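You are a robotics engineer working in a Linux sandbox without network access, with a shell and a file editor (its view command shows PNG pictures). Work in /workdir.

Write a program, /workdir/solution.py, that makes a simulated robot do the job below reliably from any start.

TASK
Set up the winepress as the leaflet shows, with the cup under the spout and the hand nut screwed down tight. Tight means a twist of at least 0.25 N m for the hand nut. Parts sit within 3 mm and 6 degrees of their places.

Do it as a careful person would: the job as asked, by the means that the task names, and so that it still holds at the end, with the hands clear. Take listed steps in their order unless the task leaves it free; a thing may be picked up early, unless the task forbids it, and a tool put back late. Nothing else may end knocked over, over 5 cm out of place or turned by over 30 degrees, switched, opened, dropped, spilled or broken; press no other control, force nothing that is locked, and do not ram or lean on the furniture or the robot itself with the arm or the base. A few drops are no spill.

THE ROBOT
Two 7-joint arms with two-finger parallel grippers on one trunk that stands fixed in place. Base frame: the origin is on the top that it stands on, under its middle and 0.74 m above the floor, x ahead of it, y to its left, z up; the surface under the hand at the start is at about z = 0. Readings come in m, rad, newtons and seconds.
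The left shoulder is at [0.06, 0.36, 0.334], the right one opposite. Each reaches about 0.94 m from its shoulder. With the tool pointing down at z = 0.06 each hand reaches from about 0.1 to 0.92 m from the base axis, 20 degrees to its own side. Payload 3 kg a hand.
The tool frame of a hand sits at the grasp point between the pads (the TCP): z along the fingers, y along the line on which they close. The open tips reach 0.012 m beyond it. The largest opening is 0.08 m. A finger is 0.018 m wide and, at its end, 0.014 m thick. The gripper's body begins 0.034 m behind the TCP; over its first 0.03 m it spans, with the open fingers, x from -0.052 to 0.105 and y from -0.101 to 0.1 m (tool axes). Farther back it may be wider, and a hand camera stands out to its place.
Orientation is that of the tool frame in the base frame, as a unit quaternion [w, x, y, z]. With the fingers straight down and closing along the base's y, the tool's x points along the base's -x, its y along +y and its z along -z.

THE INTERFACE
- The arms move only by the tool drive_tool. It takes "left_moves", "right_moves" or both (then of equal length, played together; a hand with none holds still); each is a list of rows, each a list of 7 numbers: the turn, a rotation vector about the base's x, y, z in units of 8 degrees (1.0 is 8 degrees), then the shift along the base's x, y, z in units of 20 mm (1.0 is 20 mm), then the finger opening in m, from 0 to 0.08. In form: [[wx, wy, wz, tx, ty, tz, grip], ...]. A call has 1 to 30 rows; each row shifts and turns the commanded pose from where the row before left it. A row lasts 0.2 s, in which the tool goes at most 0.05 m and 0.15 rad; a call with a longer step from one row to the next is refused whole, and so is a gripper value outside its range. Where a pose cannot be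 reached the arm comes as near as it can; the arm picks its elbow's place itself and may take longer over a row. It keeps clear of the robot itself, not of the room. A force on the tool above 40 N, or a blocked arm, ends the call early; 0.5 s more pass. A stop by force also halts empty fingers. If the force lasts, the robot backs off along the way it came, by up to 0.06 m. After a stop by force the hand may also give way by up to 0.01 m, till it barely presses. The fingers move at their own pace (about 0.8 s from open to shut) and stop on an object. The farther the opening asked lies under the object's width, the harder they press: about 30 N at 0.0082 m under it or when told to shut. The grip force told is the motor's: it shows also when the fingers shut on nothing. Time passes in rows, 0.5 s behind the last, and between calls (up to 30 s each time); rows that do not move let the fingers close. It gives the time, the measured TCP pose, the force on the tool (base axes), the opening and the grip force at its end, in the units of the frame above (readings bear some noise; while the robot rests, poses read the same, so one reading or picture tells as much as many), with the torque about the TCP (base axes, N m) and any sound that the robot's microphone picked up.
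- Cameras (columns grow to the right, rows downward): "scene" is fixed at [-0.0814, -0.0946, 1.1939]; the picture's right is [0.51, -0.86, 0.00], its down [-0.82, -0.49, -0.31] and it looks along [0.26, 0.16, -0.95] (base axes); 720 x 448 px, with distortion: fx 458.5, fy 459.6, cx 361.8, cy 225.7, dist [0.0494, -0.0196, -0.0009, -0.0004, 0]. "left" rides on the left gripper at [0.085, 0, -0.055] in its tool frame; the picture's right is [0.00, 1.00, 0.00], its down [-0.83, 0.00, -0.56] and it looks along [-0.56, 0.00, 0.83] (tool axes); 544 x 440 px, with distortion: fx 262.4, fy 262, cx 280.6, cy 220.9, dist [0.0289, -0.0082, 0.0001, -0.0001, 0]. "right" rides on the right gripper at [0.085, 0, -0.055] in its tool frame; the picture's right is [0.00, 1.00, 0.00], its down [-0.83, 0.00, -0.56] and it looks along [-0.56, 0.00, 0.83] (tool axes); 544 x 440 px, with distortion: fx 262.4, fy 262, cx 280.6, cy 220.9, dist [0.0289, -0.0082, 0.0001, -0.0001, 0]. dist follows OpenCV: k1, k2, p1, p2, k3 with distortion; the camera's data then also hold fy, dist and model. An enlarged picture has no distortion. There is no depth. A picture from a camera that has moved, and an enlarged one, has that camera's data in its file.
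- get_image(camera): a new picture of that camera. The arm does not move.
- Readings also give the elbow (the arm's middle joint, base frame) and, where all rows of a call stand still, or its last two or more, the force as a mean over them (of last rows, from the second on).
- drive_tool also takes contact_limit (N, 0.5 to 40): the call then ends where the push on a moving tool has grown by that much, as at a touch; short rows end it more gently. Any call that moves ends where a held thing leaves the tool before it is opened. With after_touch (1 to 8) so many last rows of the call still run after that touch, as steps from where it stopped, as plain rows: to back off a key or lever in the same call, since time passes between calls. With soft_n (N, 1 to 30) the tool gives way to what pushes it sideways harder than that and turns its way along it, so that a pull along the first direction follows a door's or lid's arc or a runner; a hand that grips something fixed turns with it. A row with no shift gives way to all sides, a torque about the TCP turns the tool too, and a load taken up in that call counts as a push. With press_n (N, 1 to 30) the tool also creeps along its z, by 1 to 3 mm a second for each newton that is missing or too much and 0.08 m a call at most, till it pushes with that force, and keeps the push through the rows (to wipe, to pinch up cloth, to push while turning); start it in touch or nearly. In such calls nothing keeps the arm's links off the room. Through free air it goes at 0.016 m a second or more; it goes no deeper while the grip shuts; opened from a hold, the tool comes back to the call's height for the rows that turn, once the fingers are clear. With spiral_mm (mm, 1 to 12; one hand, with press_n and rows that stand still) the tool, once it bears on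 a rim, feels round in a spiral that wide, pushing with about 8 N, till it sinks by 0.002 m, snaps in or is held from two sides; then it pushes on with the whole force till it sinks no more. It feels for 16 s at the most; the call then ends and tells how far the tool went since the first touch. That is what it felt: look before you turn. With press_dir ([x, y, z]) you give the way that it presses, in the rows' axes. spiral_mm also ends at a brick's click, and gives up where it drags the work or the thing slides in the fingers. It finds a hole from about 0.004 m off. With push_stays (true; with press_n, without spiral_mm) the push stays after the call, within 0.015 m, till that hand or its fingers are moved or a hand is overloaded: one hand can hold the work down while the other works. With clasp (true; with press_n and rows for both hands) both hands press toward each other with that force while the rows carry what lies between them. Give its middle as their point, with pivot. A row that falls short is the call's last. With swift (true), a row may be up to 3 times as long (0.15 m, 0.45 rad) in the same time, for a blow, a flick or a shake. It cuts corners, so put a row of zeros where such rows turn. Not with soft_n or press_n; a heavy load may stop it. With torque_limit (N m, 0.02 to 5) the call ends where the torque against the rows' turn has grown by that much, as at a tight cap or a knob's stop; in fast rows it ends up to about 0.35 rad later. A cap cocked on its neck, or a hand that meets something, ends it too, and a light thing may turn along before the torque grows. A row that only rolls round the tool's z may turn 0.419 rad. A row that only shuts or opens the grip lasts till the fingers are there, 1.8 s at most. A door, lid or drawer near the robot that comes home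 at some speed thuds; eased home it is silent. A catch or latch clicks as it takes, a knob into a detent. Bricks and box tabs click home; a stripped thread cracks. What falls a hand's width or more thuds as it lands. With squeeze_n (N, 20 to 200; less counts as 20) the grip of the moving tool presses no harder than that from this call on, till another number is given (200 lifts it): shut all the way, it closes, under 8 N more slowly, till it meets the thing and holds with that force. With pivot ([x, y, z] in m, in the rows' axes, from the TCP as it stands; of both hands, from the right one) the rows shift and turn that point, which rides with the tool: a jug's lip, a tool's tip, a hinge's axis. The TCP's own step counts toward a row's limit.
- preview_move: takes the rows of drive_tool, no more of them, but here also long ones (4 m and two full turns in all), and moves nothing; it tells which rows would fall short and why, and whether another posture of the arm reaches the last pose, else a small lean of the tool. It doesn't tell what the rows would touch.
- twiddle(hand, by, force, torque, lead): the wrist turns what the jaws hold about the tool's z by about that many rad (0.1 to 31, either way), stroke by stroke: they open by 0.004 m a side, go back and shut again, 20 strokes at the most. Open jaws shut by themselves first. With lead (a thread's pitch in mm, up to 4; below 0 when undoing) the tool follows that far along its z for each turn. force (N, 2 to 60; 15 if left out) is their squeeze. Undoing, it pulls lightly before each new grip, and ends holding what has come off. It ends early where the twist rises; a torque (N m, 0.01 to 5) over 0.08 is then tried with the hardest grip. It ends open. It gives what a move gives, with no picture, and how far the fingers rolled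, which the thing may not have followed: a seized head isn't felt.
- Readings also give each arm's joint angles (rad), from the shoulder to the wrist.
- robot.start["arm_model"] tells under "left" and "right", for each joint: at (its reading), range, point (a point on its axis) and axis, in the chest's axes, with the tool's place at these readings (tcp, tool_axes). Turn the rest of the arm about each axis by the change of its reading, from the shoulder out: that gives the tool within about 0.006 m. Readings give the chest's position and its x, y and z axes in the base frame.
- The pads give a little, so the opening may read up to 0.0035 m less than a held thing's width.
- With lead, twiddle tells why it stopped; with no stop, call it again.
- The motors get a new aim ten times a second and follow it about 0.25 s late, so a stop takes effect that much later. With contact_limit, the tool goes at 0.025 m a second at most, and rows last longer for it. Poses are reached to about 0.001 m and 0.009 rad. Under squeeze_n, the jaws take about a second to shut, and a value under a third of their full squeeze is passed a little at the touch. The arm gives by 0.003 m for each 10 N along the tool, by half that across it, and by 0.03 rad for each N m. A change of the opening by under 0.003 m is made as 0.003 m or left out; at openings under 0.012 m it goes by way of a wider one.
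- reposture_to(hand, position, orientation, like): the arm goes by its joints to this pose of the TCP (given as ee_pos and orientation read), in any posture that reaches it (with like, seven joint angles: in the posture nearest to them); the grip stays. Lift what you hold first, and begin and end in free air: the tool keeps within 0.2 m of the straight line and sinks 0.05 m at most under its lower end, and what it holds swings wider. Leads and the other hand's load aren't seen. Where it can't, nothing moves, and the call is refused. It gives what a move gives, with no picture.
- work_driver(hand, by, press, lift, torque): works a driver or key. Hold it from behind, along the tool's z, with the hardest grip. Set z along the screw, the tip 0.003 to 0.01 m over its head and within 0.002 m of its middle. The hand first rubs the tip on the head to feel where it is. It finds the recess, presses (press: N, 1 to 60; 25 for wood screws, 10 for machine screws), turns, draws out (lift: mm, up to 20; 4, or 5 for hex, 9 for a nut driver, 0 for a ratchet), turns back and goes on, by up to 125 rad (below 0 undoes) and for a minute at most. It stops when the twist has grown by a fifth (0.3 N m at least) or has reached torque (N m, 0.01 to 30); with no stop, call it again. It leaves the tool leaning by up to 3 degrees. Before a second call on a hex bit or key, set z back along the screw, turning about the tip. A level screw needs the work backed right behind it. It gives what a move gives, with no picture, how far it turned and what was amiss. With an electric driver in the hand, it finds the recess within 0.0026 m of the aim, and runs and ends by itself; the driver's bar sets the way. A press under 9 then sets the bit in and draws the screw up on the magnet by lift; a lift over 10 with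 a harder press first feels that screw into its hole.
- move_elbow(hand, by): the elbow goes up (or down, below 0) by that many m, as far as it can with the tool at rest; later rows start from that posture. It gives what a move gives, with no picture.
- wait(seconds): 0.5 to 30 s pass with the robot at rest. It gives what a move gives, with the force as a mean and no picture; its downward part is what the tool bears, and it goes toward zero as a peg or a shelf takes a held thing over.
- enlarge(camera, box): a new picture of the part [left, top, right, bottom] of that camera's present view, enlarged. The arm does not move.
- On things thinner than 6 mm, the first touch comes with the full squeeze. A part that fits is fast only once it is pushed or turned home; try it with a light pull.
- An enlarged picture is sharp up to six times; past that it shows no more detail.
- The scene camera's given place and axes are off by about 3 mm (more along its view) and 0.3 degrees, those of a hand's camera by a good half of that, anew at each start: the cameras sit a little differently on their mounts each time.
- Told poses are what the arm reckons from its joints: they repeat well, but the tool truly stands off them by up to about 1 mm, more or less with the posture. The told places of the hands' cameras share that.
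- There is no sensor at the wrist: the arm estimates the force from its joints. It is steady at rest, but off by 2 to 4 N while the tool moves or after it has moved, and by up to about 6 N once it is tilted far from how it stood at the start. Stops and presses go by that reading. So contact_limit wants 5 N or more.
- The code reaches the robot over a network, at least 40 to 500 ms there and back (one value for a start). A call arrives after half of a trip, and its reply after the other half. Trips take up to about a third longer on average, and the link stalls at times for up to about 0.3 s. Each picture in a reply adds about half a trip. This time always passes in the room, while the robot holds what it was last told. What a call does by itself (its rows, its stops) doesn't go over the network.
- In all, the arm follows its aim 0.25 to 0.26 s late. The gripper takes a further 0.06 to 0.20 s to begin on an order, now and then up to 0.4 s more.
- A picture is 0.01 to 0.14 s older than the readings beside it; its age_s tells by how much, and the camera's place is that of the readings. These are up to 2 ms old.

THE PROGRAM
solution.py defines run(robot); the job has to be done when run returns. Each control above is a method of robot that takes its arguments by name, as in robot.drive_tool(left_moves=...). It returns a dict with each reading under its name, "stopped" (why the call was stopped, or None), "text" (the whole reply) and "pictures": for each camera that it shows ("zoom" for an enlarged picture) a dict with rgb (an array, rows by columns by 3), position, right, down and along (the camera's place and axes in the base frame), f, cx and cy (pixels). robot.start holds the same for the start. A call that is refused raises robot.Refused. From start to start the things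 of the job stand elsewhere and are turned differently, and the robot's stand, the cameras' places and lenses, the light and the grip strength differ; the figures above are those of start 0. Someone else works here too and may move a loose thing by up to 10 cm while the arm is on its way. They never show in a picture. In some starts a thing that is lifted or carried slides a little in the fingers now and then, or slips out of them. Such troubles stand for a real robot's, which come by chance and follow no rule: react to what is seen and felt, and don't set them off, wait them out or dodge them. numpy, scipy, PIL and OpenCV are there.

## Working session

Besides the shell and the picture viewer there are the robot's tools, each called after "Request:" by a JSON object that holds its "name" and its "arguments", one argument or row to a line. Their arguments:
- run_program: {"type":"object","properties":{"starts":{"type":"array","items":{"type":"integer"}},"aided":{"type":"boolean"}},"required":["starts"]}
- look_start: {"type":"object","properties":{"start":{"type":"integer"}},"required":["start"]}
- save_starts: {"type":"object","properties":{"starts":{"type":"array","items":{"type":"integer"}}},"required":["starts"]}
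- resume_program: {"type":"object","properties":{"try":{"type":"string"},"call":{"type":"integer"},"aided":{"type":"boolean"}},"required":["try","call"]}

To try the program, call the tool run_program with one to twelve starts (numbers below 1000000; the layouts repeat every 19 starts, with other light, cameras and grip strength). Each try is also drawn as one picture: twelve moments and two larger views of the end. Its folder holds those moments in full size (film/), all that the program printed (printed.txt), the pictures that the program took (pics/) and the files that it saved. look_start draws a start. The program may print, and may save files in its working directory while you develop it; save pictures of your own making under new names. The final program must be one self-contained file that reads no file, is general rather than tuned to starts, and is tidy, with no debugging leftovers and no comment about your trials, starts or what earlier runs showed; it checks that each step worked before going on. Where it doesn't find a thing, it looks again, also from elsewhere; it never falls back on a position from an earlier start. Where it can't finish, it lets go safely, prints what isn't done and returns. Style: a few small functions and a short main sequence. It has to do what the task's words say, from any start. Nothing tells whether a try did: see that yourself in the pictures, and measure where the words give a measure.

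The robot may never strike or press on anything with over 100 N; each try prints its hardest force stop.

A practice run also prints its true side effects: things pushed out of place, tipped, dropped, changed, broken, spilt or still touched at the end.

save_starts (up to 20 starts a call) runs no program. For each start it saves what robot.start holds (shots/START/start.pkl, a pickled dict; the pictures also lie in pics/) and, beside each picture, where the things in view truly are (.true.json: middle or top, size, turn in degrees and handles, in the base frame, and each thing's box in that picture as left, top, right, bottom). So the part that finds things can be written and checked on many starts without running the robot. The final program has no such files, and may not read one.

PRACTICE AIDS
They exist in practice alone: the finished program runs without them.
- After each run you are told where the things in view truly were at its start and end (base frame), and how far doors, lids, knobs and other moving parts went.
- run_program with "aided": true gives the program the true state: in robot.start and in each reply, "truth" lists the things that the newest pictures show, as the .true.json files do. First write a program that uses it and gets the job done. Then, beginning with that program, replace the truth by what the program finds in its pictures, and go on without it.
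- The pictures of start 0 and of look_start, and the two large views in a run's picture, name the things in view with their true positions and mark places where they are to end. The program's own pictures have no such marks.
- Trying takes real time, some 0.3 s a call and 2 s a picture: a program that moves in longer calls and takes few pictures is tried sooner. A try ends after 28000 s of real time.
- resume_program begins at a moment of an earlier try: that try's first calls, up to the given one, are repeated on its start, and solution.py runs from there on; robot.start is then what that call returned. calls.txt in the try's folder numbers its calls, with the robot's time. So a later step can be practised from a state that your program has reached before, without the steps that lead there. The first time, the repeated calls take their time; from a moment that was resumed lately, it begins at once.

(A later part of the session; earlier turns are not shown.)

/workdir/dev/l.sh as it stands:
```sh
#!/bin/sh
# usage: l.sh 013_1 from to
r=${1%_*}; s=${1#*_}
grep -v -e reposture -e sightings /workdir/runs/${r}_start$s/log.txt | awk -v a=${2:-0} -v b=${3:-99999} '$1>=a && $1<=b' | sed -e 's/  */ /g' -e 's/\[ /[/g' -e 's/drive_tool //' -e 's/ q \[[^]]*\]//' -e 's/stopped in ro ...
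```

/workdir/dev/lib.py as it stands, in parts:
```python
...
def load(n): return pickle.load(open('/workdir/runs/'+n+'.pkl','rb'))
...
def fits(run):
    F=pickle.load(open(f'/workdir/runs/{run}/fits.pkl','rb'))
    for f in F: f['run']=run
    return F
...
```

```bash
cd /workdir && cat src/c_find.py src/d_parts.py
```

```text
# ---------------------------------------------------------------- finding things

STANDING = [30 * MM, 30 * MM, 0.3 * MM, 0.1 * DEG, 0.1 * DEG, 20 * DEG]
RAISED = [30 * MM, 30 * MM, 10 * MM, 0.1 * DEG, 0.1 * DEG, 20 * DEG]
LEANING = [30 * MM, 30 * MM, 10 * MM, 15 * DEG, 15 * DEG, 20 * DEG]
TILTS = [(0, 0, 0), *unit(circle(1, 0, count=7)[1:]) * 18 * DEG]
GRID = np.stack(np.meshgrid(np.arange(-0.2, 1.1, 0.004), np.arange(-0.9, 0.9, 0.004), indexing="ij"), -1)


def from_above(picture, image, z):
    """The image's values on GRID at that height; zero where the picture does not reach."""
    pixels = picture.project(np.dstack([GRID, np.full(GRID.shape[:2], z)]))
    return sample(image, pixels) * picture.covers(pixels)


def peaks(values, width, least):
    """The places on GRID where the smoothed values peak, the highest first."""
    smooth = cv2.GaussianBlur(values.astype(np.float32), (0, 0), width / 0.004)
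    found = (smooth > least) & (smooth == ndimage.maximum_filter(smooth, 11))
    return GRID[found][np.argsort(-smooth[found])]


def find_wall(pictures):
    """A frame on the table's far edge, where the green wall begins, with x into the wall."""
    green, border, rise = [], [], []
    for picture in pictures:
        wall = cv2.GaussianBlur(from_above(picture, picture.likeness(WALL_COLOUR), 0), (0, 0), 1.5)
        table = ndimage.binary_dilation(from_above(picture, picture.likeness(TABLE_COLOUR), 0) > 0.2, iterations=5)
        slope = np.dstack(np.gradient(wall))
        steep = table & (np.linalg.norm(slope, axis=-1) > 0.03)
        green.append(GRID[wall > 0.6]), border.append(GRID[steep]), rise.append(slope[steep])
    green, border, rise = (np.concatenate(each) for each in (green, border, rise))
    bounds, best = np.arange(0.3, 1.3, 0.004), (15, None)
    for yaw in np.arange(-80, 80, 0.5) * DEG:
        way = np.array([np.cos(yaw), np.sin(yaw)])
        edge = np.histogram(border @ way, bounds, weights=(rise @ way) * (unit(rise) @ way > 0.9))[0]
        merit = np.convolve(edge, (1, 2, 1), "same") - 0.01 * np.searchsorted(np.sort(green @ way), bounds[1:] - 0.02)
        if merit.max() > best[0]:
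            best = merit.max(), flat(yaw=yaw) @ flat(x=bounds[merit.argmax()])
    return best[1]


def find_press(picture):
    for spot in peaks(from_above(picture, picture.likeness(POMACE_COLOUR), 0.14), 0.04, 0.25)[:1]:
        basket = search(picture, Thing(PRESS, flat(*spot)), 0.04, np.arange(0, 18, 3) * DEG, grain=3 * MM)
        basket = fit(picture, basket, STANDING, reach=3 * MM)
        return clearest(fit(picture, Thing(PRESS, basket.pose @ flat(yaw=stave * 18 * DEG)), STANDING)
                        for stave in range(20))
    return Thing(PRESS, flat(), 0.0)


def find_leaflet(picture, wall, others):
    """It stands along the wall. The score counts edges out of view as missing."""
    best = Thing(LEAFLET, flat(), 0.0)
    for along in np.arange(-1.1, 1.1, 0.08):
        guess = Thing(LEAFLET, wall @ flat(-0.14, along, 0, -90 * DEG))
        if len(picture.edges_of(guess, others)[0]) > 60:
            found = fit(picture, search(picture, guess, 0.06, np.arange(-9, 10, 3) * DEG, others, 6 * MM),
                        STANDING, others, 6 * MM)
            found.score *= len(picture.edges_of(found, others)[0]) / len(LEAFLET.outline(np.array([0, -1, 1]))[0])
            best = clearest([best, found])
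    return Thing(LEAFLET_BULK, best.pose, best.score)


def clearest(things):
    return max(things, key=lambda thing: thing.score)


def refit(picture, thing, reach, swing=0.0, others=()):
    """Finds a standing thing again, within that reach and swing of where it is thought to be."""
    yaws = np.linspace(-swing, swing, 2 * round(swing / (5 * DEG)) + 1)
    return fit(picture, search(picture, thing, reach, yaws, others, max(1.5 * MM, reach / 10)), STANDING, others)


def above_table(picture, thing):
    """The thing, drawn along the line of sight as far as it reaches into the table; no score if it is far off it."""
    sight, low = picture.eye - thing.middle, apply(thing.pose, thing.shape.corners)[:, 2].min()
    pose = shifted(thing.pose, sight * max(0, -low) / sight[2])
    return Thing(thing.shape, pose, thing.score * (-8 * MM < low < 0.02))


def by_its_rim(picture, cup):
    """The cup's outline is the same from both ends; the blue rim tells which end faces the camera."""
    band = np.array([circle(*ring) for ring in product(np.arange(27, 30.5, 0.5), (37.6, 38.8, 40))])
    near, far = sorted((cup.pose, cup.pose @ frame(2 * CUP.middle, (np.pi, 0, 0))),
                       key=lambda pose: np.linalg.norm(apply(pose, band).mean((0, 1)) - picture.eye))
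    blue = sample(picture.tints[..., 1:].sum(-1), picture.project(apply(near, band))).min(0) < -0.3
    return Thing(CUP, near if blue.mean() > 0.3 else far, cup.score)


def locate(picture, guesses, reach, swing, others):
    """The best refit of the guesses, for a part that may also lie on top of something or lean on it."""
    level = [refit(picture, guess, reach, swing, others) for guess in guesses]
    found = clearest(level)
    for (slack, tilt), part in product([(RAISED, (0, 0, 0)), *((LEANING, tilt) for tilt in TILTS)], level):
        if found.score < 0.85:
            guess = above_table(picture, Thing(part.shape, turned(part, tilt)))
            freer = above_table(picture, fit(picture, guess, slack, others, 5 * MM))
            if freer.score > max(found.score + 0.08, 0.7):
                found = freer
    return by_its_rim(picture, found) if found.shape is CUP else found


def candidates(picture, kind, known):
    """For each spot on the open table that has the kind's colour, a pose for each way in which it may rest there."""
    table = cv2.erode((picture.likeness(TABLE_COLOUR) > 0.5).astype(np.uint8), np.ones((7, 7)))
    if table.any():
        cv2.fillConvexPoly(table, cv2.convexHull(cv2.findNonZero(table)), 1)
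    free = table > cv2.dilate(picture.mask([*picture.blockers, *known]), np.ones((5, 5)))
    tinted, size = from_above(picture, picture.likeness(kind.colour) * free, 0.015), 0.3 * kind.shape.radius
    for spot in peaks(tinted, size, 0.15)[:8]:
        found = [fit(picture, search(picture, guess, 0.012 + size, stance.yaws, known, 2.5 * MM), STANDING, known, 3 * MM)
                 for stance in kind.stances
                 if picture.has_good_view(guess := Thing(kind.shape, flat(*spot) @ stance.pose), known, 0.5)]
        if found := [guess for guess in found if guess.score > 0.45]:
            yield found


# ---------------------------------------------------------------- the parts and their seats

@dataclass(eq=False)
class Grasp:
    """The hand's pose in a part's frame, the part's width between the pads, and the opening to come in with."""
    pose: np.ndarray
    width: float
    gape: float


def pinch(width, sole, x=0, y=0, yaw=0, spare=24, *, lean=0):
    """A grasp in mm and degrees: the pads' middle over x, y, and the lowest edge of the finger tips at sole."""
    height = sole + 7 * np.cos(lean * DEG) + 9 * abs(np.sin(lean * DEG))
    pose = tool(x * MM, y * MM, height * MM, yaw * DEG, lean * DEG) @ frame((0, 0, -5 * MM))
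    return Grasp(pose, width * MM, min(width + spare, 80) * MM)


def resting(shape, turn=(0, 0, 0)):
    """The pose of a shape that is turned like this and rests on the table, its middle over the origin."""
    pose = frame(turn=turn) @ frame(-shape.middle)
    return shifted(pose, -apply(pose, shape.corners)[:, 2].min() * UP)


class Stance:
    """A way for a part to rest on the table.

    turns: in how many turns about the vertical it looks the same (0: in any).
    pinches: how to take it, told from the table under its middle; each is tried at all the leans.
    tips: the leans from which it can be tipped over by a quarter turn.
    """

    def __init__(self, shape, turns, pinches, leans=(0, 22, 10, 33, 45, 60, -12, -25), turn=(0, 0, 0), tips=()):
        self.pose, self.turns = resting(shape, np.multiply(turn, DEG)), turns
        self.yaws = np.arange(0, 360 / turns, 8) * DEG if turns else [0]
        self.grasps, self.tips = ([pinch(*each, lean=lean) for lean in angles for each in pinches]
                                  for angles in (leans, tips))
        for grasp in self.grasps + self.tips:
            grasp.pose = inverse(self.pose) @ grasp.pose


@dataclass(eq=False)
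class Kind:
    """A kind of loose part. Its first stance is upright; each other one is tipped into the one before."""
    name: str
    shape: Shape
    count: int
    colour: tuple
    stances: list
    squeeze: float = 200

    def stance_of(self, pose):
        return max(self.stances, key=lambda stance: stance.pose[2, :3] @ pose[2, :3])

    def same_poses(self, pose):
        stance = self.stance_of(pose)
        count = stance.turns or 18
        return [pose @ inverse(stance.pose) @ flat(yaw=2 * np.pi * i / count) @ stance.pose for i in range(count)]


PLATES = Kind("pressure plate", PLATE, 1, ((-1.3, -0.02, -0.1), (0.35, 0.05, 0.06)), [Stance(PLATE, 0, [(36, 8.5)])])
NUTS = Kind("hand nut", NUT, 1, ((-0.75, 0.68, -0.02), (0.5, 0.2, 0.1)),
            [Stance(NUT, 6, [(50, 5)]), Stance(NUT, 1, [(57, 14, 0, -4, -90)], turn=(90, 0, 0), tips=(55, 62)),
             Stance(NUT, 6, [(57, 6, 0, 0, -90)], turn=(180, 0, 0), tips=(50, 53))])
HALF_BOARDS = Kind("half board", HALF_BOARD, 2, ((-0.2, 0.22, 0.28), (0.22, 0.05, 0.08)),
                   [Stance(HALF_BOARD, 1, [(width, 15.5, 0, -0.9, yaw + back, spare) for back in (0, 180)
                                           for width, yaw, spare in ((14, 0, 24), (38, 90, 13))])])
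BLOCKS = Kind("block", BLOCK, 4, ((-0.7, 0.28, 0.2), (0.35, 0.09, 0.14)),
              [Stance(BLOCK, 2, [(20, 7, x) for x in (0, -35, 35)]),
               Stance(BLOCK, 2, [(20, 76, -5)], turn=(0, -90, 0), tips=(-45, -55, -35)),
               Stance(BLOCK, 2, [(26, 2, x) for x in (44, 11, -11)], turn=(90, 0, 0), tips=(45, 55))])
WASHERS = Kind("washer", WASHER, 1, ((-0.2, 0.17, 0.56), (0.4, 0.08, 0.13)),
               [Stance(WASHER, 0, [(36, 1)], (0, 22, 10, 33, 45))])
CUPS = Kind("cup", CUP, 1, ((-0.4, -0.02, -0.09), (0.4, 0.035, 0.045)),
            [Stance(CUP, 0, [(58, 15)]), Stance(CUP, 1, [(58, 18, 3)], turn=(0, 90, 0), tips=(55, 62)),
             Stance(CUP, 0, [(58, 18)], turn=(0, 180, 0), tips=(55, 62))], squeeze=20)
KINDS = {kind.shape: kind for kind in (PLATES, NUTS, HALF_BOARDS, BLOCKS, WASHERS, CUPS)}


@dataclass(eq=False)
class Step:
    """A step of the leaflet.

    seats: where the parts go, in the press's frame (x from the spindle toward the spout).
    grasps: those that leave the hand room at the seat.
    way: offsets from the seat through which the part comes in; it is aligned at the last one.
    play: by how much the fingers open to let go.
    """
    name: str
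    kind: Kind
    seats: list
    grasps: list
    way: list
    play: float = 12 * MM


STEPS = [
    Step("cup under the spout", CUPS, [flat(0.1464, 0, 0.012)], [pinch(58, 15, lean=lean) for lean in (22, 33, 45)],
         [(0.03, 0, 0.075), (0.025, 0, 0.004), (0, 0, 0.004)]),
    Step("half boards", HALF_BOARDS, [flat(yaw=yaw) @ flat(y=0.5 * MM, z=0.14) for yaw in (0, np.pi)],
         [pinch(14, 15.2, 12, 33.5, lean=30), pinch(14, 15.2, -12, 33.5, 180, lean=30)],
         [(0, 0.02, 0.125), (0, 0.02, 0.034), (0, 0.0003, 0.032)], 4 * MM),
    Step("lower blocks", BLOCKS, [flat(0.03, 0, 0.154, np.pi / 2), flat(-0.03, 0, 0.154, np.pi / 2)],
         [pinch(20, 17.3, 42), pinch(20, 14, 44, lean=20), pinch(20, 13, 46, lean=40)],
         [(0, 0, 0.115), (0, 0, 0.024)], 6 * MM),
    Step("upper blocks", BLOCKS, [flat(0, 0.03, 0.172), flat(0, -0.03, 0.172)],
         [pinch(20, 11, 40), pinch(20, 11, 32, lean=20), pinch(20, 11, 25, lean=45)],
         [(0, 0, 0.097), (0, 0, 0.015)], 6 * MM),
    Step("pressure plate", PLATES, [flat(z=0.198)], PLATES.stances[0].grasps[:2], [(0, 0, 0.087), (0, 0, 0.055)]),
    Step("washer", WASHERS, [flat(z=0.219)], WASHERS.stances[0].grasps[:1], [(0, 0, 0.066), (0, 0, 0.034)]),
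    Step("hand nut", NUTS, [flat(z=0.238)], NUTS.stances[0].grasps[:2], [(0, 0, 0.05), (0, 0, 0.015)]),
]
NUT_DOWN = flat(z=0.226)
```

```bash
cd /workdir && cat src/e_arm.py src/f_hand.py
```

```text
# ---------------------------------------------------------------- the arms

EASY = np.array([0, -0.3, 0, 2.3, 0, 1.2, -0.8])
PARKED = np.array([-0.3, -0.8, 0, 1.45, 0, 2.2, -0.8])
CAMERA = frame((0.085, 0, -0.055), (0, -34.17 * DEG, 0)) @ flat(yaw=np.pi / 2)
HAND_SPHERES = np.array(
    [(0, y, z, 21) for y in range(-82, 83, 20) for z in (-54, -85)]
    + [(-36, 0, -57, 21), (-36, 0, -70, 21), (88, 0, -61, 24), (55, 0, -79, 14), (0, 0, -130, 48), (0, 0, -185, 52),
       (0, 62, -130, 28), (0, -62, -130, 28)]) * MM
FOREARM_SPHERES = np.array([(300, 0, 66), (230, 0, 62), (165, 35, 52), (115, 72, 38), (65, 82, 42), (0, 75, 60),
                            (0, 0, 58)]) * MM
FINGER_SPHERES = np.array([(3, 7.5, 4.5, 7.5), (-3, 7.5, 4.5, 7.5), (0, 9, -7, 9), (0, 16, -22, 12)]) * MM


def fingers(pose, opening):
    return [Thing(FINGER, pose @ flat(yaw=yaw) @ flat(y=opening / 2)) for yaw in (0, np.pi)]


def backed_off(pose):
    return pose @ frame((0, 0, -0.07))


def aimed(orientation, target, distance):
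    """The hand's pose, turned like the one given, that puts the target in the middle of its camera's view."""
    return shifted(orientation, target - apply(orientation @ CAMERA, distance * UP))


class Arm:
    """An arm's kinematics, for many postures at once."""

    def __init__(self, start, hand):
        model, chest = start["arm_model"][hand], np.array(start["chest position"])
        self.at, self.limits = np.array(model["at"]), np.transpose(model["range"])
        self.points, self.axes = model["point"] + chest, unit(np.array(model["axis"], float))
        self.side = np.sign(self.axes[0, 2])
        self.tool = frame(model["tcp"] + chest, Rotation.from_matrix(np.transpose(model["tool_axes"])).as_rotvec())

    def forward(self, postures):
        """The hand's poses, and each joint's place and axis."""
        turn, shift, points, axes = np.tile(np.eye(3), (len(postures), 1, 1)), 0, [], []
        for point, axis, angle in zip(self.points, self.axes, (postures - self.at).T):
            points.append(turn @ point + shift), axes.append(turn @ axis)
            turn = turn @ Rotation.from_rotvec(angle[:, None] * axis).as_matrix()
            shift = points[-1] - turn @ point
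        poses = np.tile(np.eye(4), (len(postures), 1, 1))
        poses[:, :3, :3], poses[:, :3, 3] = turn, shift
        return poses @ self.tool, np.stack(points, 1), np.stack(axes, 1)

    def solve(self, postures, goals, rounds):
        """Postures near the given ones that reach the goals, and by how much they miss them."""
        for left in range(rounds, -1, -1):
            poses, points, axes = self.forward(postures)
            turn = Rotation.from_matrix(goals[:, :3, :3] @ poses[:, :3, :3].transpose(0, 2, 1)).as_rotvec()
            miss = np.c_[goals[:, :3, 3] - poses[:, :3, 3], turn]
            if not left:
                return postures, np.abs(miss).max(1)
            moves = np.concatenate([np.cross(axes, poses[:, None, :3, 3] - points), axes], 2)
            undo = moves @ np.linalg.inv(moves.transpose(0, 2, 1) @ moves + 1e-4 * np.eye(6))
            low, high = np.maximum(0.4 - np.abs(postures[None] - self.limits[:, None]), 0)
            wish = (low - high) * (left > 4)
            step = wish + (undo @ (miss - (wish[:, None] @ moves)[:, 0])[..., None])[..., 0]
            postures = np.clip(postures + step / np.maximum(1, np.abs(step).max(1, keepdims=True) / 0.3), *self.limits)

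    def postures_for(self, goals, swivel):
        """Postures that reach the goals, with the elbow swung aside by about the swivel."""
        reach = goals[:, :2, 3] - self.points[0, :2]
        heading, yaw = np.arctan2(reach[:, 1], reach[:, 0]), np.arctan2(-goals[:, 0, 1], goals[:, 1, 1])
        postures = np.tile(EASY + swivel * np.array([-0.9, 0.4 * swivel, 1, 0, -0.5, 0, 0]), (len(goals), 1))
        postures[:, 0] += self.side * heading
        postures[:, 6] += (self.side * (heading - yaw) - EASY[6] + np.pi) % (2 * np.pi) - np.pi
        return self.solve(np.clip(postures, *self.limits), goals, 24)

    def spheres(self, postures, opening, load=None):
        """Centres and radii of spheres that wrap the arm, its hand and what that carries."""
        poses, points, axes = self.forward(postures)
        jaw = FINGER_SPHERES + (0, opening / 2, 0, 0)
        parts = [HAND_SPHERES, jaw, jaw * (1, -1, 1, 1)]
        if load:
            parts.append(np.c_[apply(load.pose, load.shape.skin), np.zeros(len(load.shape.skin))])
        hand = np.concatenate(parts)
        upper, elbow, wrist, roll = (points[:, i] for i in (2, 3, 5, 6))
        forearm = axes[:, 4] * np.sign(((wrist - elbow) * axes[:, 4]).sum(1, keepdims=True))
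        links = [(upper, 0.068), (roll - 0.107 * poses[:, :3, 2], 0.052)]
        links += [(elbow + side * axes[:, 3], 0.066) for side in (-0.055, 0, 0.055)]
        links += [(wrist - back * forearm + self.side * aside * axes[:, 5], radius)
                  for back, aside, radius in FOREARM_SPHERES]
        centres = np.concatenate([hand[:, :3] @ poses[:, :3, :3].transpose(0, 2, 1) + poses[:, None, :3, 3],
                                  np.stack([centre for centre, _ in links], 1)], 1)
        return centres, np.r_[hand[:, 3], [radius for _, radius in links]]


@dataclass
class Mover:
    """Plans for one arm among obstacles, each given with the berth it wants, and the other arm's spheres."""
    arm: Arm
    opening: float
    load: Thing
    obstacles: list
    other_arm: tuple

    @cached_property
    def other_arm_tree(self):
        return cKDTree(self.other_arm[0][0])

    def clearance(self, postures, floor):
        centres, radii = self.arm.spheres(postures, self.opening, self.load)
        room = np.full(centres.shape[:2], 0.05)
        radii = np.broadcast_to(radii, room.shape)
        for thing, berth in self.obstacles:
            near = np.linalg.norm(centres - thing.middle, axis=-1) - radii < thing.shape.radius + berth + 0.05
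            room[near] = np.minimum(room[near], thing.distance(centres[near]) - radii[near] - berth)
        distance, which = self.other_arm_tree.query(centres, 3)
        room = np.minimum(room, (distance - self.other_arm[1][which]).min(-1) - radii - 0.015)
        return np.minimum(room, 5 * (centres[..., 2] - radii - floor)).min(1)

    def trace(self, postures, ways, floor=-5 * MM):
        """Follows each way in straight lines; gives how comfortable that is, or -inf where it cannot be done."""
        trail, worst = [postures], 0
        for a, b in zip(ways.transpose(1, 0, 2, 3), ways.transpose(1, 0, 2, 3)[1:]):
            count = int(np.linalg.norm((b - a)[:, :3, 3], axis=1).max() / 0.04) + 1
            for share in np.arange(1, count + 1) / count:
                goals = b.copy()
                goals[:, :3, 3] = (a + share * (b - a))[:, :3, 3]
                postures, miss = self.arm.solve(postures, goals, 3)
                trail.append(postures)
                worst = np.maximum(worst, miss)
        trail = np.array(trail)
        slack = np.minimum(trail - self.arm.limits[0] - (0, 0, 0, 0.35, 0, 0, 0), self.arm.limits[1] - trail).min((0, 2))
        able = (worst < MM) & (slack > 0.04)
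        room = np.full(len(ways), -1.0)
        if able.any():
            room[able] = self.clearance(trail[:, able].reshape(-1, 7), floor).reshape(len(trail), -1).min(0)
        comfort = np.minimum(slack / 0.3, 1) + np.minimum(room / 0.015, 1) - 0.1 * np.abs(trail[-1][:, [2, 4]]).sum(1)
        return np.where(able & (room > 0), comfort, -np.inf)

    def rate(self, ways):
        """For each way, the comfort of the best posture to begin it in, and that posture."""
        ways = np.array(ways)
        comforts, starts = np.full(len(ways), -np.inf), np.zeros((len(ways), 7))
        for swivel in (0, 0.7, -0.7, 1.5, -1.5):
            postures, miss = self.arm.postures_for(ways[:, 0], swivel)
            tried = np.flatnonzero((miss < MM) & (comforts < 1.5))
            if len(tried):
                comfort = self.trace(postures[tried], ways[tried])
                better = tried[comfort > comforts[tried]]
                comforts[tried], starts[better] = np.maximum(comforts[tried], comfort), postures[better]
        return comforts, starts

    def strain(self, a, b, floor, least_room):
        """The cost of going from one posture to another: for passing close to things, and for carrying high."""
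        postures = np.linspace(a, b, 33)
        room, places = self.clearance(postures, floor), self.arm.forward(postures)[0][:, :3, 3]
        if room.min() < least_room:
            return np.inf
        toll = np.maximum(1 - room / 0.03, 0) + places[:, 2] * bool(self.load)
        return 15 * toll @ np.linalg.norm(np.gradient(places, axis=0), axis=1)

    def waypoints(self, start, goal):
        """The start, the goal, and postures to go by: backed off, raised to several levels, and folded up."""
        seeds = np.array([start, goal, (start + goal) / 2])
        poses = self.arm.forward(seeds)[0]
        heights, nodes = poses[:, 2, 3], [seeds[:2], self.arm.solve(seeds, backed_off(poses), 12)[0]]
        for rise, level in ((0.02, heights[:2].max()), (0.04, 0.12), (0.07, 0.2), (0.1, 0.33), (0.15, 0.45)):
            raised = poses.copy()
            raised[:, 2, 3] = np.maximum(heights + rise, level)
            nodes.append(self.arm.solve(seeds, raised, 12)[0])
        return np.concatenate([*nodes, [np.r_[seed[0], PARKED[1:6], seed[6]] for seed in seeds], [PARKED, EASY]])

    def route(self, start, goal, floor):
        """Postures to go through, joint by joint, from the start to the goal; None if there is no free route."""
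        nodes = self.waypoints(start, goal)
        least_room = np.full(len(nodes), 8 * MM)
        least_room[:2] = np.minimum(8 * MM, self.clearance(nodes[:2], floor) - 2 * MM)
        cost, checked = 0.4 + np.abs(nodes[:, None] - nodes).max(-1), set()
        while True:
            length, before = shortest_path(cost, return_predecessors=True, indices=0)
            if np.isinf(length[1]):
                return None
            route = [1]
            while route[0] != 0:
                route.insert(0, before[route[0]])
            if not (fresh := set(zip(route, route[1:])) - checked):
                return nodes[route[1:]]
            for a, b in fresh:
                cost[b, a] = cost[a, b] = cost[a, b] + self.strain(nodes[a], nodes[b], floor, least_room[[a, b]].min())
                checked |= {(a, b), (b, a)}


# ---------------------------------------------------------------- the robot's controls

class Trouble(Exception):
    """Something did not go as planned; the message tells what."""


class Stuck(Exception):
    """Trying again will not help."""


class Hand:
    """An arm with its gripper and camera.

    load: what it holds, in the tool's frame. way_out: the poses that lead from where it is back into free air.
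    mount: how its camera sits off its told place. drift: how the pose reading is off the camera's steadier one.
    """

    def __init__(self, robot, name):
        self.robot, self.name, self.arm = robot, name, Arm(robot.start, name)
        self.readings, self.lens = dict(robot.start), robot.start["pictures"][name]
        self.opening, self.load, self.lost_at, self.way_out = 0.08, None, None, []
        self.mount, self.drift = np.eye(4), np.eye(4)
        self.attempt, self.failures = None, []

    def call(self, control, **arguments):
        """Runs a control; gives why it was stopped, or None."""
        try:
            self.readings.update(getattr(self.robot, control)(**arguments))
        except self.robot.Refused as refusal:
            raise Trouble(f"{control} was refused: {refusal}") from None
        stopped = self.readings["stopped"]
        if self.load and ("left the tool" in (stopped or "") or self.is_empty):
            self.readings.update(self.robot.wait(seconds=2))
            name = KINDS[self.load.shape].name
            if self.is_empty:
                self.load, self.lost_at = None, self.pose[:2, 3]
            raise Trouble(f"the {name} slipped in the {self.name} hand" + " and fell" * (not self.load))
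        return stopped

    def reading(self, name):
        return np.array(self.readings[f"{self.name}_{name}"])

    @property
    def posture(self):
        return self.reading("joint angles")

    @property
    def pose(self):
        turn = Rotation.from_quat(np.roll(self.reading("orientation"), -1)).as_rotvec()
        return frame(self.reading("ee_pos"), turn) @ self.drift

    @property
    def is_empty(self):
        return self.reading("grip_width") < 4 * MM

    @property
    def held(self):
        return Thing(self.load.shape, self.pose @ self.load.pose)

    def drive(self, goal, **guards):
        """Goes straight to the goal, slowing down toward it."""
        turn, shift = turn_between(self.pose, goal), (goal - self.pose)[:3, 3]
        count = min(int(max(np.linalg.norm(shift) / 0.012, np.linalg.norm(turn) / 0.045)) + 3, 30)
        rows = [[*(share * turn / (8 * DEG)).tolist(), *(share * shift / 0.02).tolist(), self.opening]
                for share in -np.diff(np.linspace(1, 0, count + 1) ** 2.5)]
        return self.call("drive_tool", **{f"{self.name}_moves": rows}, **guards)

    def feel(self, goal):
        """Goes toward the goal till it is there or touches something; gives the distance left."""
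        for _ in range(4):
            before = self.pose
            if not self.drive(goal, contact_limit=8) or gap(before, self.pose) < 1.5 * MM:
                break
        return gap(self.pose, goal)

    def grip(self, opening, **limits):
        self.opening = float(min(opening, 0.08))
        self.call("drive_tool", **{f"{self.name}_moves": [[0, 0, 0, 0, 0, 0, self.opening]]}, **limits)

    def jump(self, posture):
        goal, self.drift = self.arm.forward(posture[None])[0][0], np.eye(4)
        return self.call("reposture_to", hand=self.name, position=goal[:3, 3].tolist(), like=posture.tolist(),
                         orientation=np.roll(Rotation.from_matrix(goal[:3, :3]).as_quat(), 1).tolist())

    def picture(self, thing=None):
        """The camera's whole view, or the part of it around the thing."""
        size = np.array(np.shape(self.lens["rgb"])[1::-1])
        middle, half = size / 2, size / 2
        if thing:
            pixels = Picture(self.lens, self.pose @ CAMERA).project(apply(thing.pose, thing.shape.corners))
            low, high = np.clip(pixels.min(0), 0, size), np.clip(pixels.max(0), 0, size)
            half = half * np.clip(1.35 * ((high - low) / size).max(), 0.2, 1)
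            middle = np.clip((low + high) / 2, half, size - half)
        self.call("enlarge", camera=self.name, box=np.r_[middle - half, middle + half].round().astype(int).tolist())
        data = self.readings["pictures"]["zoom"]
        self.drift = self.drift @ inverse(self.pose) @ camera_pose(data) @ inverse(CAMERA)
        return Picture(data, camera_pose(data) @ self.mount, fingers(self.pose, self.reading("grip_width")))
```

```bash
cd /workdir && cat src/g_bench.py src/h_look.py; cat dev/hook.py; cat mk.sh
```

```text
# ---------------------------------------------------------------- planning and getting about

LIFT = 0.06
BASE_BERTH = 0.112


class Bench:
    """The two hands, and what is known to stand where."""

    def __init__(self, robot):
        self.hands = [Hand(robot, name) for name in HANDS]
        self.wall = self.press = self.leaflet = None
        self.loose, self.seated, self.last_seen = [], [], []
        self.fixed = [Thing(POLE, flat())] + [Thing(ARM_BASE, flat(*hand.arm.points[0, :2])) for hand in self.hands]

    def other(self, hand):
        return self.hands[hand is self.hands[0]]

    def things(self, but=None):
        known = [*self.fixed, self.press, self.leaflet, *self.loose, *self.seated]
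        return [thing for thing in known if thing and thing is not but]

    def lacks(self, kind):
        return sum(part.shape is kind.shape for part in self.loose + self.seated) < kind.count

    def mover(self, hand, opening, load=None, but=None, at_seat=False, other_posture=PARKED):
        """A planner for the hand. At a seat it may come close to the press and to the parts on it."""
        obstacles = [(Thing(WALL, self.wall), 0.03)] + [(thing, 2 * MM) for thing in self.fixed]
        obstacles += [(part, 4 * MM) for part in self.loose + self.seated * (not at_seat) if part is not but]
        if self.press:
            obstacles.append((Thing(PRESS_BULK, self.press.pose), 0 if at_seat else 4 * MM))
        if self.leaflet:
            obstacles.append((self.leaflet, 0.008))
        return Mover(hand.arm, opening, load, obstacles, self.other(hand).arm.spheres(other_posture[None], 0.08))

    @property
    def floor(self):
        """The height above which fast moves meet nothing unknown."""
        return 0.048 if self.press and self.leaflet else 0.29


@dataclass
class Choice:
    """A hand, the posture that it begins in, the poses it goes through, and how it holds a part that is at the pose."""
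    comfort: float = -np.inf
    hand: Hand = None
    posture: np.ndarray = None
    way: list = None
    pose: np.ndarray = None
    grasp: Grasp = None

    def __bool__(self):
        return bool(np.isfinite(self.comfort))


def best(choices):
    return max(choices, key=lambda choice: choice.comfort, default=Choice())


def choices(hand, mover, ways, poses, grasp=None):
    """One choice for each way. A hand counts for less after a failure, the more so near the same posture."""
    comforts, postures = mover.rate(ways)
    for failed in hand.failures:
        comforts -= np.where(np.abs(postures - failed).max(1) < 0.3, 1, 0.12)
    return [Choice(comfort, hand, *each, grasp) for comfort, *each in zip(comforts, postures, ways, poses)]


def lifts_for(bench, part):
    """Ways to lift a part, as offsets; one that lies close to an arm's base is first drawn away from it."""
    skin, others = apply(part.pose, part.shape.skin), bench.things(but=part)

    def berth(shift):
        return min(np.linalg.norm((skin + shift - hand.arm.points[0])[:, :2], axis=1).min() for hand in bench.hands)

    if berth(0) > BASE_BERTH:
        return [[LIFT * UP]]
    rays = ([circle(radius, 8, count=13)[i] for radius in range(10, 80, 10)] for i in range(12))
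    shifts = (next(shift for shift in ray if berth(shift) > BASE_BERTH)
              for ray in rays if berth(ray[0]) > berth(0) and berth(ray[-1]) > BASE_BERTH)
    return [[shift, shift + LIFT * UP] for shift in shifts
            if min(other.distance(skin + shift).min() for other in others) > 4 * MM]


def ways_to_take(bench, hand, grasp, poses, part=None):
    poses, lifts = zip(*product(poses, part and lifts_for(bench, part) or [[LIFT * UP]]))
    ways = [[backed_off(at), at, *(shifted(at, offset) for offset in lift)] for at, lift in zip(np.array(poses) @ grasp.pose, lifts)]
    return choices(hand, bench.mover(hand, grasp.gape, but=part), ways, poses, grasp)


def way_to_take(bench, hand, grasp, part):
    return best(ways_to_take(bench, hand, grasp, KINDS[part.shape].same_poses(part.pose), part))


def way_to_seat(bench, hand, grasp, step, seat, part=None, misplaced=None):
    """The way on to the seat; or, for a part that lies misplaced there, the same way backward."""
    seat, grasp = bench.press.pose @ seat, Grasp(grasp.pose, grasp.width, grasp.width + step.play)
    poses = step.kind.same_poses(misplaced.pose if misplaced else seat)
    ways = [[shifted(at, seat[:3, :3] @ offset) for offset in step.way] + [at, backed_off(at)]
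            for at in np.array(poses) @ grasp.pose]
    mover = bench.mover(hand, grasp.gape, but=misplaced or part, at_seat=True)
    return best(choices(hand, mover, [way[::-1] for way in ways] if misplaced else ways, poses, grasp))


def ways_to_view(bench, hand, target, distance, leans):
    poses = [aimed(tool(0, 0, 0, yaw * DEG, lean * DEG), target, distance)
             for yaw in range(0, 360, 20) for lean in leans]
    return choices(hand, bench.mover(hand, 0.08), [[pose] for pose in poses], poses)


def travel(bench, hand, posture):
    """Takes the hand through free air to the posture."""
    mover = bench.mover(hand, hand.reading("grip_width"), hand.load, other_posture=bench.other(hand).posture)
    route = mover.route(hand.posture, posture, bench.floor)
    if route is None:
        raise Trouble(f"no free route for the {hand.name} arm")
    for a, b in zip([hand.posture, *route], route):
        count = int(np.abs(b - a)[:6].max() / 1.1) + 1
        for share in np.arange(1, count + 1) / count:
            if stopped := hand.jump(a + share * (b - a)):
                raise Trouble(stopped)


def park(bench, hand):
    if np.abs(hand.posture - PARKED).max() > 0.1:
        travel(bench, hand, PARKED)


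def go(bench, choice):
    """Brings the chosen hand to its posture, with the other one out of the way; an empty one opens for its grasp."""
    if not choice:
        raise Trouble("out of reach")
    hand = choice.hand
    hand.attempt, gape = choice.posture, choice.grasp and not hand.load and choice.grasp.gape
    park(bench, bench.other(hand))
    if gape and gape < hand.opening:
        hand.grip(gape)
    travel(bench, hand, choice.posture)
    if gape and gape > hand.opening:
        hand.grip(gape)
    hand.call("wait", seconds=0.5)


# ---------------------------------------------------------------- looking around

SPOTS = [(0.36, 0.28), (0.36, -0.28), (0.15, 0), (0.58, -0.05), (0.55, -0.45), (0.2, -0.5), (0.58, 0.3), (0.25, 0.55)]
FREE = [4 * MM] * 3 + [1 * DEG] * 3


def tour(bench, spots):
    """Takes a camera over each spot in turn, first looking straight down and then aslant; yields its hand."""
    for lean, (x, y) in product((34, 5), spots):
        hand = bench.hands[bool(y < 0)]
        try:
            go(bench, best(ways_to_view(bench, hand, np.array([x, y, 0]), 0.5, [lean])))
        except Trouble:
            continue
        yield hand


def note_fixtures(bench, picture):
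    if not bench.press and (press := find_press(picture)).score > 0.58:
        bench.press = press
    if not bench.leaflet and (leaflet := find_leaflet(picture, bench.wall, bench.things())).score > 0.48:
        bench.leaflet = leaflet
    return bench.press and bench.leaflet


def get_bearings(bench):
    """Finds the wall before anything moves, then parks the arms and finds the press and the leaflet."""
    for swing in (0, 0.3, -0.6, 0.3):
        for hand in bench.hands * bool(swing):
            hand.drive(hand.pose @ flat(yaw=swing))
        pictures = [hand.picture() for hand in bench.hands]
        if (wall := find_wall(pictures)) is not None:
            bench.wall = wall
            break
    else:
        raise Trouble("the wall was not found")
    for hand in bench.hands * 2:
        with suppress(Trouble):
            park(bench, hand)
    views = chain(pictures, (hand.picture() for hand in tour(bench, SPOTS)))
    if not any(note_fixtures(bench, picture) for picture in views):
        raise Trouble("the press or the leaflet was not found")


def sightings_of_press(bench, hand):
    """Pictures of the press from four sides, each with where it seems to stand."""
    views = [view for view in ways_to_view(bench, hand, apply(bench.press.pose, 0.13 * UP), 0.32, (8, 45))
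             if view.comfort > 1.2]
    sightings, taken = [], [best(views).pose]
    while views and len(sightings) < 4:
        view = views.pop(np.argmax([min(np.linalg.norm(turn_between(view.pose, pose)) for pose in taken)
                                    for view in views]))
        with suppress(Trouble):
            go(bench, view)
            picture = hand.picture(bench.press)
            press = fit(picture, refit(picture, bench.press, 0.012), FREE)
            if press.score > 0.55:
                sightings.append((picture, press)), taken.append(view.pose)
    return sightings


def calibrate(bench):
    """Finds how the cameras truly sit on the hands, and with that where the press truly stands."""
    sightings = [sightings_of_press(bench, hand) for hand in bench.hands]
    if sum(map(len, sightings)) < 3:
        raise Trouble("the press could not be seen well")
    spread = np.r_[0.02, 0.02, 0.05, ([2 * MM] * 3 + [0.25 * DEG] * 3) * 2]

    def poses(values):
        x, y, yaw, *mounts = values * spread
        return bench.press.pose @ flat(x, y, 0, yaw), [frame(*mount) for mount in np.reshape(mounts, (2, 2, 3))]

    def misses(values):
        press, mounts = poses(values)
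        return np.r_[values, np.ravel([
            (picture.project(apply(picture.pose @ inverse(picture.pose @ mount) @ press, PRESS.skin))
             - picture.project(apply(seen.pose, PRESS.skin))) / picture.pixels_per_metre(seen.middle) / (2 * MM)
            for mount, each in zip(mounts, sightings) for picture, seen in each])]

    bench.press.pose, mounts = poses(least_squares(misses, np.zeros(15), loss="soft_l1").x)
    for hand, mount in zip(bench.hands, mounts):
        hand.mount = mount


def scan(bench, hand):
    """Adds the missing parts that the hand's camera sees, each borne out by an enlarged picture."""
    wide = hand.picture()
    for kind in filter(bench.lacks, KINDS.values()):
        found = []
        for guesses in candidates(wide, kind, bench.things()):
            picture = hand.picture(clearest(guesses))
            part = locate(picture, guesses, 5 * MM, 5 * DEG, bench.things())
            if part.score > 0.76 and picture.has_good_view(part, bench.things(), 0.5):
                found.append(part)
        for part in sorted(found, key=lambda part: -part.score):
            if bench.lacks(kind) and all(other.distance(part.middle[None])[0] > 5 * MM for other in bench.loose):
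                bench.loose.append(part)


def survey(bench, kinds):
    """Looks around, first where a part was last seen, till all parts of these kinds are accounted for."""
    if any(map(bench.lacks, kinds)):
        for hand in tour(bench, [*bench.last_seen, *SPOTS]):
            scan(bench, hand)
            if not any(map(bench.lacks, kinds)):
                break


# ---- dev hook
import pickle, sys, time, traceback
np.set_printoptions(precision=2, suppress=True, linewidth=200)
_NAMES = {id(v): k for k, v in list(globals().items()) if isinstance(v, Shape)}
_TN = {'HALF_BOARD': 'half board', 'BLOCK': 'notched block', 'PLATE': 'pressure plate', 'WASHER': 'thick washer', 'NUT': 'hand nut', 'CUP': 'enamel cup', 'LEAFLET': 'leaflet'}
_S = dict(n=0, t=0, fits=[], log=open('log.txt', 'w'), truth=[], depth=0, bench=None)
def _log(*a):
    print(f"{_S['n']:4d} {_S['t']:6.1f}", ' ' * _S['depth'], *a, file=_S['log'], flush=True)
def _show(T): return np.r_[T[:3, 3] * 1000, np.degrees(Rotation.from_matrix(T[:3, :3]).as_euler('xyz'))].round(1)
def _th(t): return (_NAMES[id(t.shape)], t.pose, t.score)
def _vs(t):
    n = _TN.get(_NAMES[id(t.shape)]); c = [x for x in _S['truth'] if x['name'] == n]
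    if not c: return ''
    m = apply(t.pose, np.array([0, 0.0345, 0.015])) if t.shape is HALF_BOARD else t.middle
    x = min(c, key=lambda x: np.linalg.norm(m - x['centre']))
    return f"truth-est {((x['centre'] - m) * 1000).round(1)} yaw {x['yaw']} tilt {x['tilt']}"
_call = Hand.call
def _call2(self, control, **a):
    try: r = _call(self, control, **a)
    except Trouble as e:
        if 'slipped' in str(e):
            _S['n'] += 2; _S['t'] = self.readings['t']; _log('SLIP', control, _show(self.pose), e)
        else: _log('REFUSED', control, e)
        raise
    _S['n'] += 1; _S['t'] = self.readings['t']
    if 'truth' in self.readings and control == 'enlarge':
        t = self.readings['truth']; _S['truth'] = t['things'] if isinstance(t, dict) else t
    if control == 'enlarge':
        self.readings['pictures']['zoom']['n'] = _S['n']
    elif control != 'wait':
        rows = a.get(self.name + '_moves')
        what = f"{(np.sum(rows, 0)[3:6] * 20).round(1)} g{rows[0][6] * 1000:.0f}" if rows else ''
        extra = [l[:200] for l in self.readings['text'].split('\n') if not l.startswith(('stops so far', 'left_', 'right_', 'chest', 't:', 'left joints', 'right joints', 'stopped in row')) and l]
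        _log('.', self.name[0], control, what, _show(self.pose), 'w%.1f' % (self.reading('grip_width') * 1000), 'F', self.reading('contact_force'), 'q', self.posture, ('STOP ' + r[:90]) if r else '', *extra)
    return r
Hand.call = _call2
_fit = fit
def fit(picture, thing, slack, others=(), reach=2 * MM):
    r = _fit(picture, thing, slack, others, reach)
    who = sys._getframe(1).f_code.co_name
    k = 1
    while who in ('refit', 'locate', '<genexpr>', 'clearest', '<listcomp>', '<lambda>'):
        k += 1; who = sys._getframe(k).f_code.co_name
    if who not in ('candidates', 'find_leaflet', 'find_press'):
        _S['fits'].append(dict(who=who, n=picture.data.get('n'), pose=picture.pose, blockers=[_th(t) for t in picture.blockers], thing=_th(thing), others=[_th(t) for t in others], slack=slack, reach=reach, result=_th(r), truth=_S['truth']))
        _log('fit', who, _NAMES[id(r.shape)], '%.2f' % r.score, _show(r.pose), 'moved', ((r.middle - thing.middle) * 1000).round(1), _vs(r) if who != 'look_at_load' else '')
    return r
def _wrap(name, after=None):
    f = globals()[name]
    def g(*a, **k):
        if not after: _log('>', name, *[x.name for x in a if hasattr(x, 'name')], *[f'{x.hand.name} {x.comfort:.2f}' for x in a if isinstance(x, Choice) and x])
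        _S['depth'] += 1
        try: r = f(*a, **k)
        except Trouble as e:
            _log('!', name, e); raise
        finally: _S['depth'] -= 1
        if after: after(r, *a)
        return r
    globals()[name] = g
for _n in ('pick', 'place', 'fetch', 'set_down', 'shift_part', 'recover', 'do_step', 'tighten', 'scan', 'check_cup', 'is_filled'): _wrap(_n)
_wrap('look_at_load', lambda r, b, h: _log('load', _show(h.load.pose), _vs(h.held)))
_wrap('calibrate', lambda r, b: _log('press', _show(b.press.pose), *[_show(h.mount) for h in b.hands]))
_wrap('get_bearings', lambda r, b: _log('wall', _show(b.wall), 'press', _show(b.press.pose), '%.2f' % b.press.score, 'leaflet', _show(b.leaflet.pose), '%.2f' % b.leaflet.score))
_run = run
def run(robot):
    try: _run(robot)
    except Exception: _log(traceback.format_exc()); raise
    finally: pickle.dump(_S['fits'], open('fits.pkl', 'wb'))
#!/bin/sh
cd /workdir; cat src/[a-z]_*.py > solution.py
[ "$1" = final ] || cat dev/hook.py >> solution.py
python -m pyflakes solution.py 2>/dev/null | head; python -c "import ast;ast.parse(open('/workdir/solution.py').read())"; wc -l solution.py
```

```bash
cd /workdir && cat dev/stats.py; cat dev/lib.py | head -60; dev/l.sh 021_65 355 375
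```

```text
import pickle,glob,sys,collections,numpy as np
S=collections.defaultdict(dict)
for r in sorted(sum((glob.glob(f'/workdir/runs/{a}_start*') for a in sys.argv[1:]),[])):
    for f in pickle.load(open(r+'/fits.pkl','rb')):
        k=(f['who'],f['result'][0]); key=(r.split('/')[-1].replace('start',''),f['n']); S[k][key]=max(S[k].get(key,0),f['result'][2])
for k in sorted(S):
    v=sorted(S[k].items(),key=lambda x:x[1]); a=[x[1] for x in v]
    print(k[0][:12],k[1][:6],len(v),'med %.2f'%np.median(a),' '.join(f'{x[0][0]}:{x[0][1]}={x[1]:.2f}' for x in v[:4]) if k[0]!='scan' else np.histogram(a,np.arange(0.3,1.05,0.1))[0])
import pickle,sys,glob,time
for f in sorted(glob.glob('/workdir/src/[a-z]_*.py')): exec(compile(open(f).read(),f,'exec'))
np.set_printoptions(precision=4,suppress=True,linewidth=200)
def load(n): return pickle.load(open('/workdir/runs/'+n+'.pkl','rb'))
def pic(d,w=None):
    bl=[]
    if 'tool' in d:
        T=np.eye(4);T[:3,3],T[:3,:3]=d['tool']; bl=fingers(T,w if w is not None else d.get('grip',0.08))
    if d.get('dist') is not None:
        K=np.array([[d['f'],0,d['cx']],[0,d['fy'],d['cy']],[0,0,1]]);K2=K.copy();K2[1,1]=d['f']
        d={**d,'rgb':cv2.undistort(d['rgb'],K,np.array(d['dist'],float),None,K2)}
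    return Picture(d,camera_pose(d),bl)
def draw(p,things,scale=1.5,others=(),label=None):
    im=cv2.resize(p.rgb.astype(np.uint8),None,fx=scale,fy=scale,interpolation=cv2.INTER_CUBIC)
    for t in things:
        sl=p.slopes(t)
        l,n=p.edges_of(t,[o for o in list(others)+list(things) if o is not t])
        if not len(l): continue
        px=p.project(apply(t.pose,l)); m,c=nearest_edges(sl,px,n,1.5)
        for (u,v),a,b in zip((px+0.5)*scale-0.5,m,c):
            cv2.circle(im,(int(u*16),int(v*16)),14,(0,255,0) if abs(a)<1.5 and b>0.25 else (0,200,255),-1,cv2.LINE_AA,4)
    if label: cv2.putText(im,label,(5,18),0,0.55,(255,255,255),2); cv2.putText(im,label,(5,18),0,0.55,(0,0,0),1)
    return im
def sheet(ims,cols,out='/workdir/my/m.png'):
    h=max(i.shape[0] for i in ims);w=max(i.shape[1] for i in ims)
    ims=[np.pad(i,((0,h-i.shape[0]),(0,w-i.shape[1]),(0,0))) for i in ims]
    while len(ims)%cols: ims.append(ims[0]*0)
    cv2.imwrite(out,np.vstack([np.hstack(ims[i:i+cols]) for i in range(0,len(ims),cols)])[...,::-1])
def show(T): return np.r_[T[:3,3]*1000,np.degrees(Rotation.from_matrix(T[:3,:3]).as_euler('xyz'))].round(2)
SH={'half board':HALF_BOARD,'notched block':BLOCK,'pressure plate':PLATE,'thick washer':WASHER,'hand nut':NUT,'enamel cup':CUP,'peg rest':PEG_REST,'leaflet':LEAFLET}
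def tpose(t):
    T=flat(t['centre'][0],t['centre'][1],t['foot_top_z'][0],t['yaw']*DEG)
    return T@frame((0,-0.0345,0)) if t['name']=='half board' else T
def tthings(tr):
    tr=tr['things'] if isinstance(tr,dict) else tr
    return [(t['name'],Thing(SH[t['name']],tpose(t))) for t in tr if t['name'] in SH]
import json
def truth0(s):
    T={}
    for c in ('scene','left','right'):
        for t in json.load(open(f'/workdir/shots/{s}/pics/000_{c}.true.json'))['things']: T[(t['name'],tuple(t['centre']))]=t
    return list(T.values())
NAMES={id(v):k for k,v in list(globals().items()) if isinstance(v,Shape)}
class R_: pass
def bench_of(s):
    L=pickle.load(open('/workdir/dev/layouts.pkl','rb'))
    r=R_(); r.start=pickle.load(open(f'/workdir/shots/{s}/start.pkl','rb'))
    b=Bench(r); l=L[s]; b.wall=l['wall']; b.press=Thing(PRESS,l['press'] if s!=10 else flat(0.395,0.05,0,-np.pi/2))
    for n,p in l['things']:
        if n=='leaflet': b.leaflet=Thing(LEAFLET_BULK,p)
        elif n!='peg rest': b.loose.append(Thing(SH[n],p))
    return b
def why(m,way):
    out=[]
    for sw in (0,0.9,-0.9):
        q,miss=m.arm.postures_for(np.array(way[:1]),sw)
        if miss[0]>MM: out.append('noIK'); continue
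        tr=[q[0]];worst=0
        for a,b in zip(way,way[1:]):
            n=int(gap(a,b)/0.04)+1
355 . r [22.8 13. 64.9] g62 [419.5 62.7 319.1 -180. -22.1 -150.3] w62.5 F [1.2 -0.3 -0.9] 
356 fit press PRESS 0.78 [394.2 49. -0.1 -0. -0.1 -90. ] moved [0.2 -0.5 -0. ] 
357 fit check_seat NUT 0.97 [394.3 49.4 237.7 -0.1 -0.1 29.7] moved [-0.1 0.2 -0.2] truth-est [0.7 0.6 0.3] yaw 90.0 tilt 0
357 > check_cup
357 > is_filled cup under the spout
361 fit press PRESS 0.83 [394.6 48.7 -0.8 -0. -0. -90.1] moved [0.5 -0.9 -0.8] 
362 fit check_seat CUP 0.91 [396.3 -96.4 10.8 -0. 0.3 -88. ] moved [0.3 -0.4 -0.5] truth-est [-0.3 -0.5 1.8] yaw 139.0 tilt 0
362 > do_step cup under the spout
362 > fetch cup under the spout
362 > pick left 1.97
367 . l [0. 0. 0.] g70 [416.1 -146.9 90.5 179.8 -45.2 112.2] w70.3 F [0.8 -0.6 0.6] 
369 fit pick CUP 0.46 [395.4 -98.5 10.8 0.1 0.3 -79.7] moved [0.9 -0.3 -0. ] truth-est [13.6 96.6 1.8] yaw 136.0 tilt 0
369 fit pick CUP 1.00 [395.3 -98.6 -5.3 0.1 0.3 -81.8] moved [-0.2 -0. -16. ] truth-est [13.7 96.7 17.9] yaw 136.0 tilt 0
369 ! pick the cup is no longer where it was
369 ! fetch the cup is no longer where it was
369 > recover
373 > scan right
```

```bash
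cd /workdir && export OMP_NUM_THREADS=1 OPENBLAS_NUM_THREADS=1 && python - <<'E'
import pickle
f=pickle.load(open('runs/021_start65/fits.pkl','rb'))
x=[a for a in f if a['who']=='check_seat'][-1]
for t in x['truth']: print({k:t[k] for k in t if k not in ('box',)})
E
ls runs | tail -40 | tr '\n' ' '; ls runs/021_start65
```

```text
{'name': 'half board', 'centre': [0.43, 0.05, 0.155], 'size': [0.133, 0.064, 0.03], 'yaw': -90.0, 'tilt': 0, 'foot_top_z': [0.14, 0.17]}
{'name': 'notched block', 'centre': [0.395, 0.079, 0.167], 'size': [0.1, 0.02, 0.026], 'yaw': 0.0, 'tilt': 0, 'foot_top_z': [0.154, 0.18]}
{'name': 'notched block', 'centre': [0.396, 0.02, 0.167], 'size': [0.1, 0.02, 0.026], 'yaw': 0.0, 'tilt': 0, 'foot_top_z': [0.154, 0.18]}
{'name': 'half board', 'centre': [0.361, 0.049, 0.155], 'size': [0.133, 0.064, 0.03], 'yaw': 90.0, 'tilt': 0, 'foot_top_z': [0.14, 0.17]}
{'name': 'notched block', 'centre': [0.365, 0.05, 0.185], 'size': [0.1, 0.02, 0.026], 'yaw': -90.0, 'tilt': 0, 'foot_top_z': [0.172, 0.198]}
{'name': 'notched block', 'centre': [0.425, 0.05, 0.185], 'size': [0.1, 0.02, 0.026], 'yaw': -90.0, 'tilt': 0, 'foot_top_z': [0.172, 0.198]}
{'name': 'pressure plate', 'centre': [0.395, 0.05, 0.208], 'size': [0.086, 0.086, 0.021], 'yaw': -117.0, 'tilt': 0, 'foot_top_z': [0.198, 0.219]}
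{'name': 'thick washer', 'centre': [0.395, 0.05, 0.222], 'size': [0.036, 0.036, 0.007], 'yaw': 164.0, 'tilt': 0, 'foot_top_z': [0.219, 0.226]}
{'name': 'enamel cup', 'centre': [0.409, -0.002, 0.032], 'size': [0.058, 0.058, 0.04], 'yaw': 136.0, 'tilt': 0, 'foot_top_z': [0.012, 0.052]}
{'name': 'hand nut', 'centre': [0.395, 0.05, 0.25], 'size': [0.057, 0.051, 0.024], 'yaw': 90.0, 'tilt': 0, 'foot_top_z': [0.238, 0.262]}
016_start9 017_start10 017_start12 017_start13 017_start3 017_start8 017_start9 018_start19 018_start20 018_start21 018_start23 018_start24 018_start25 018_start26 018_start30 018_start33 018_start34 018_start35 018_start36 019_start38 019_start40 019_start42 019_start47 019_start52 019_start55 020_start0 020_start12 020_start5 021_start56 021_start57 021_start58 021_start59 021_start60 021_start61 021_start62 021_start63 021_start64 021_start65 021_start66 021_start67 calls.txt
film
film.png
fits.pkl
log.txt
pics
printed.txt
solution.py
```

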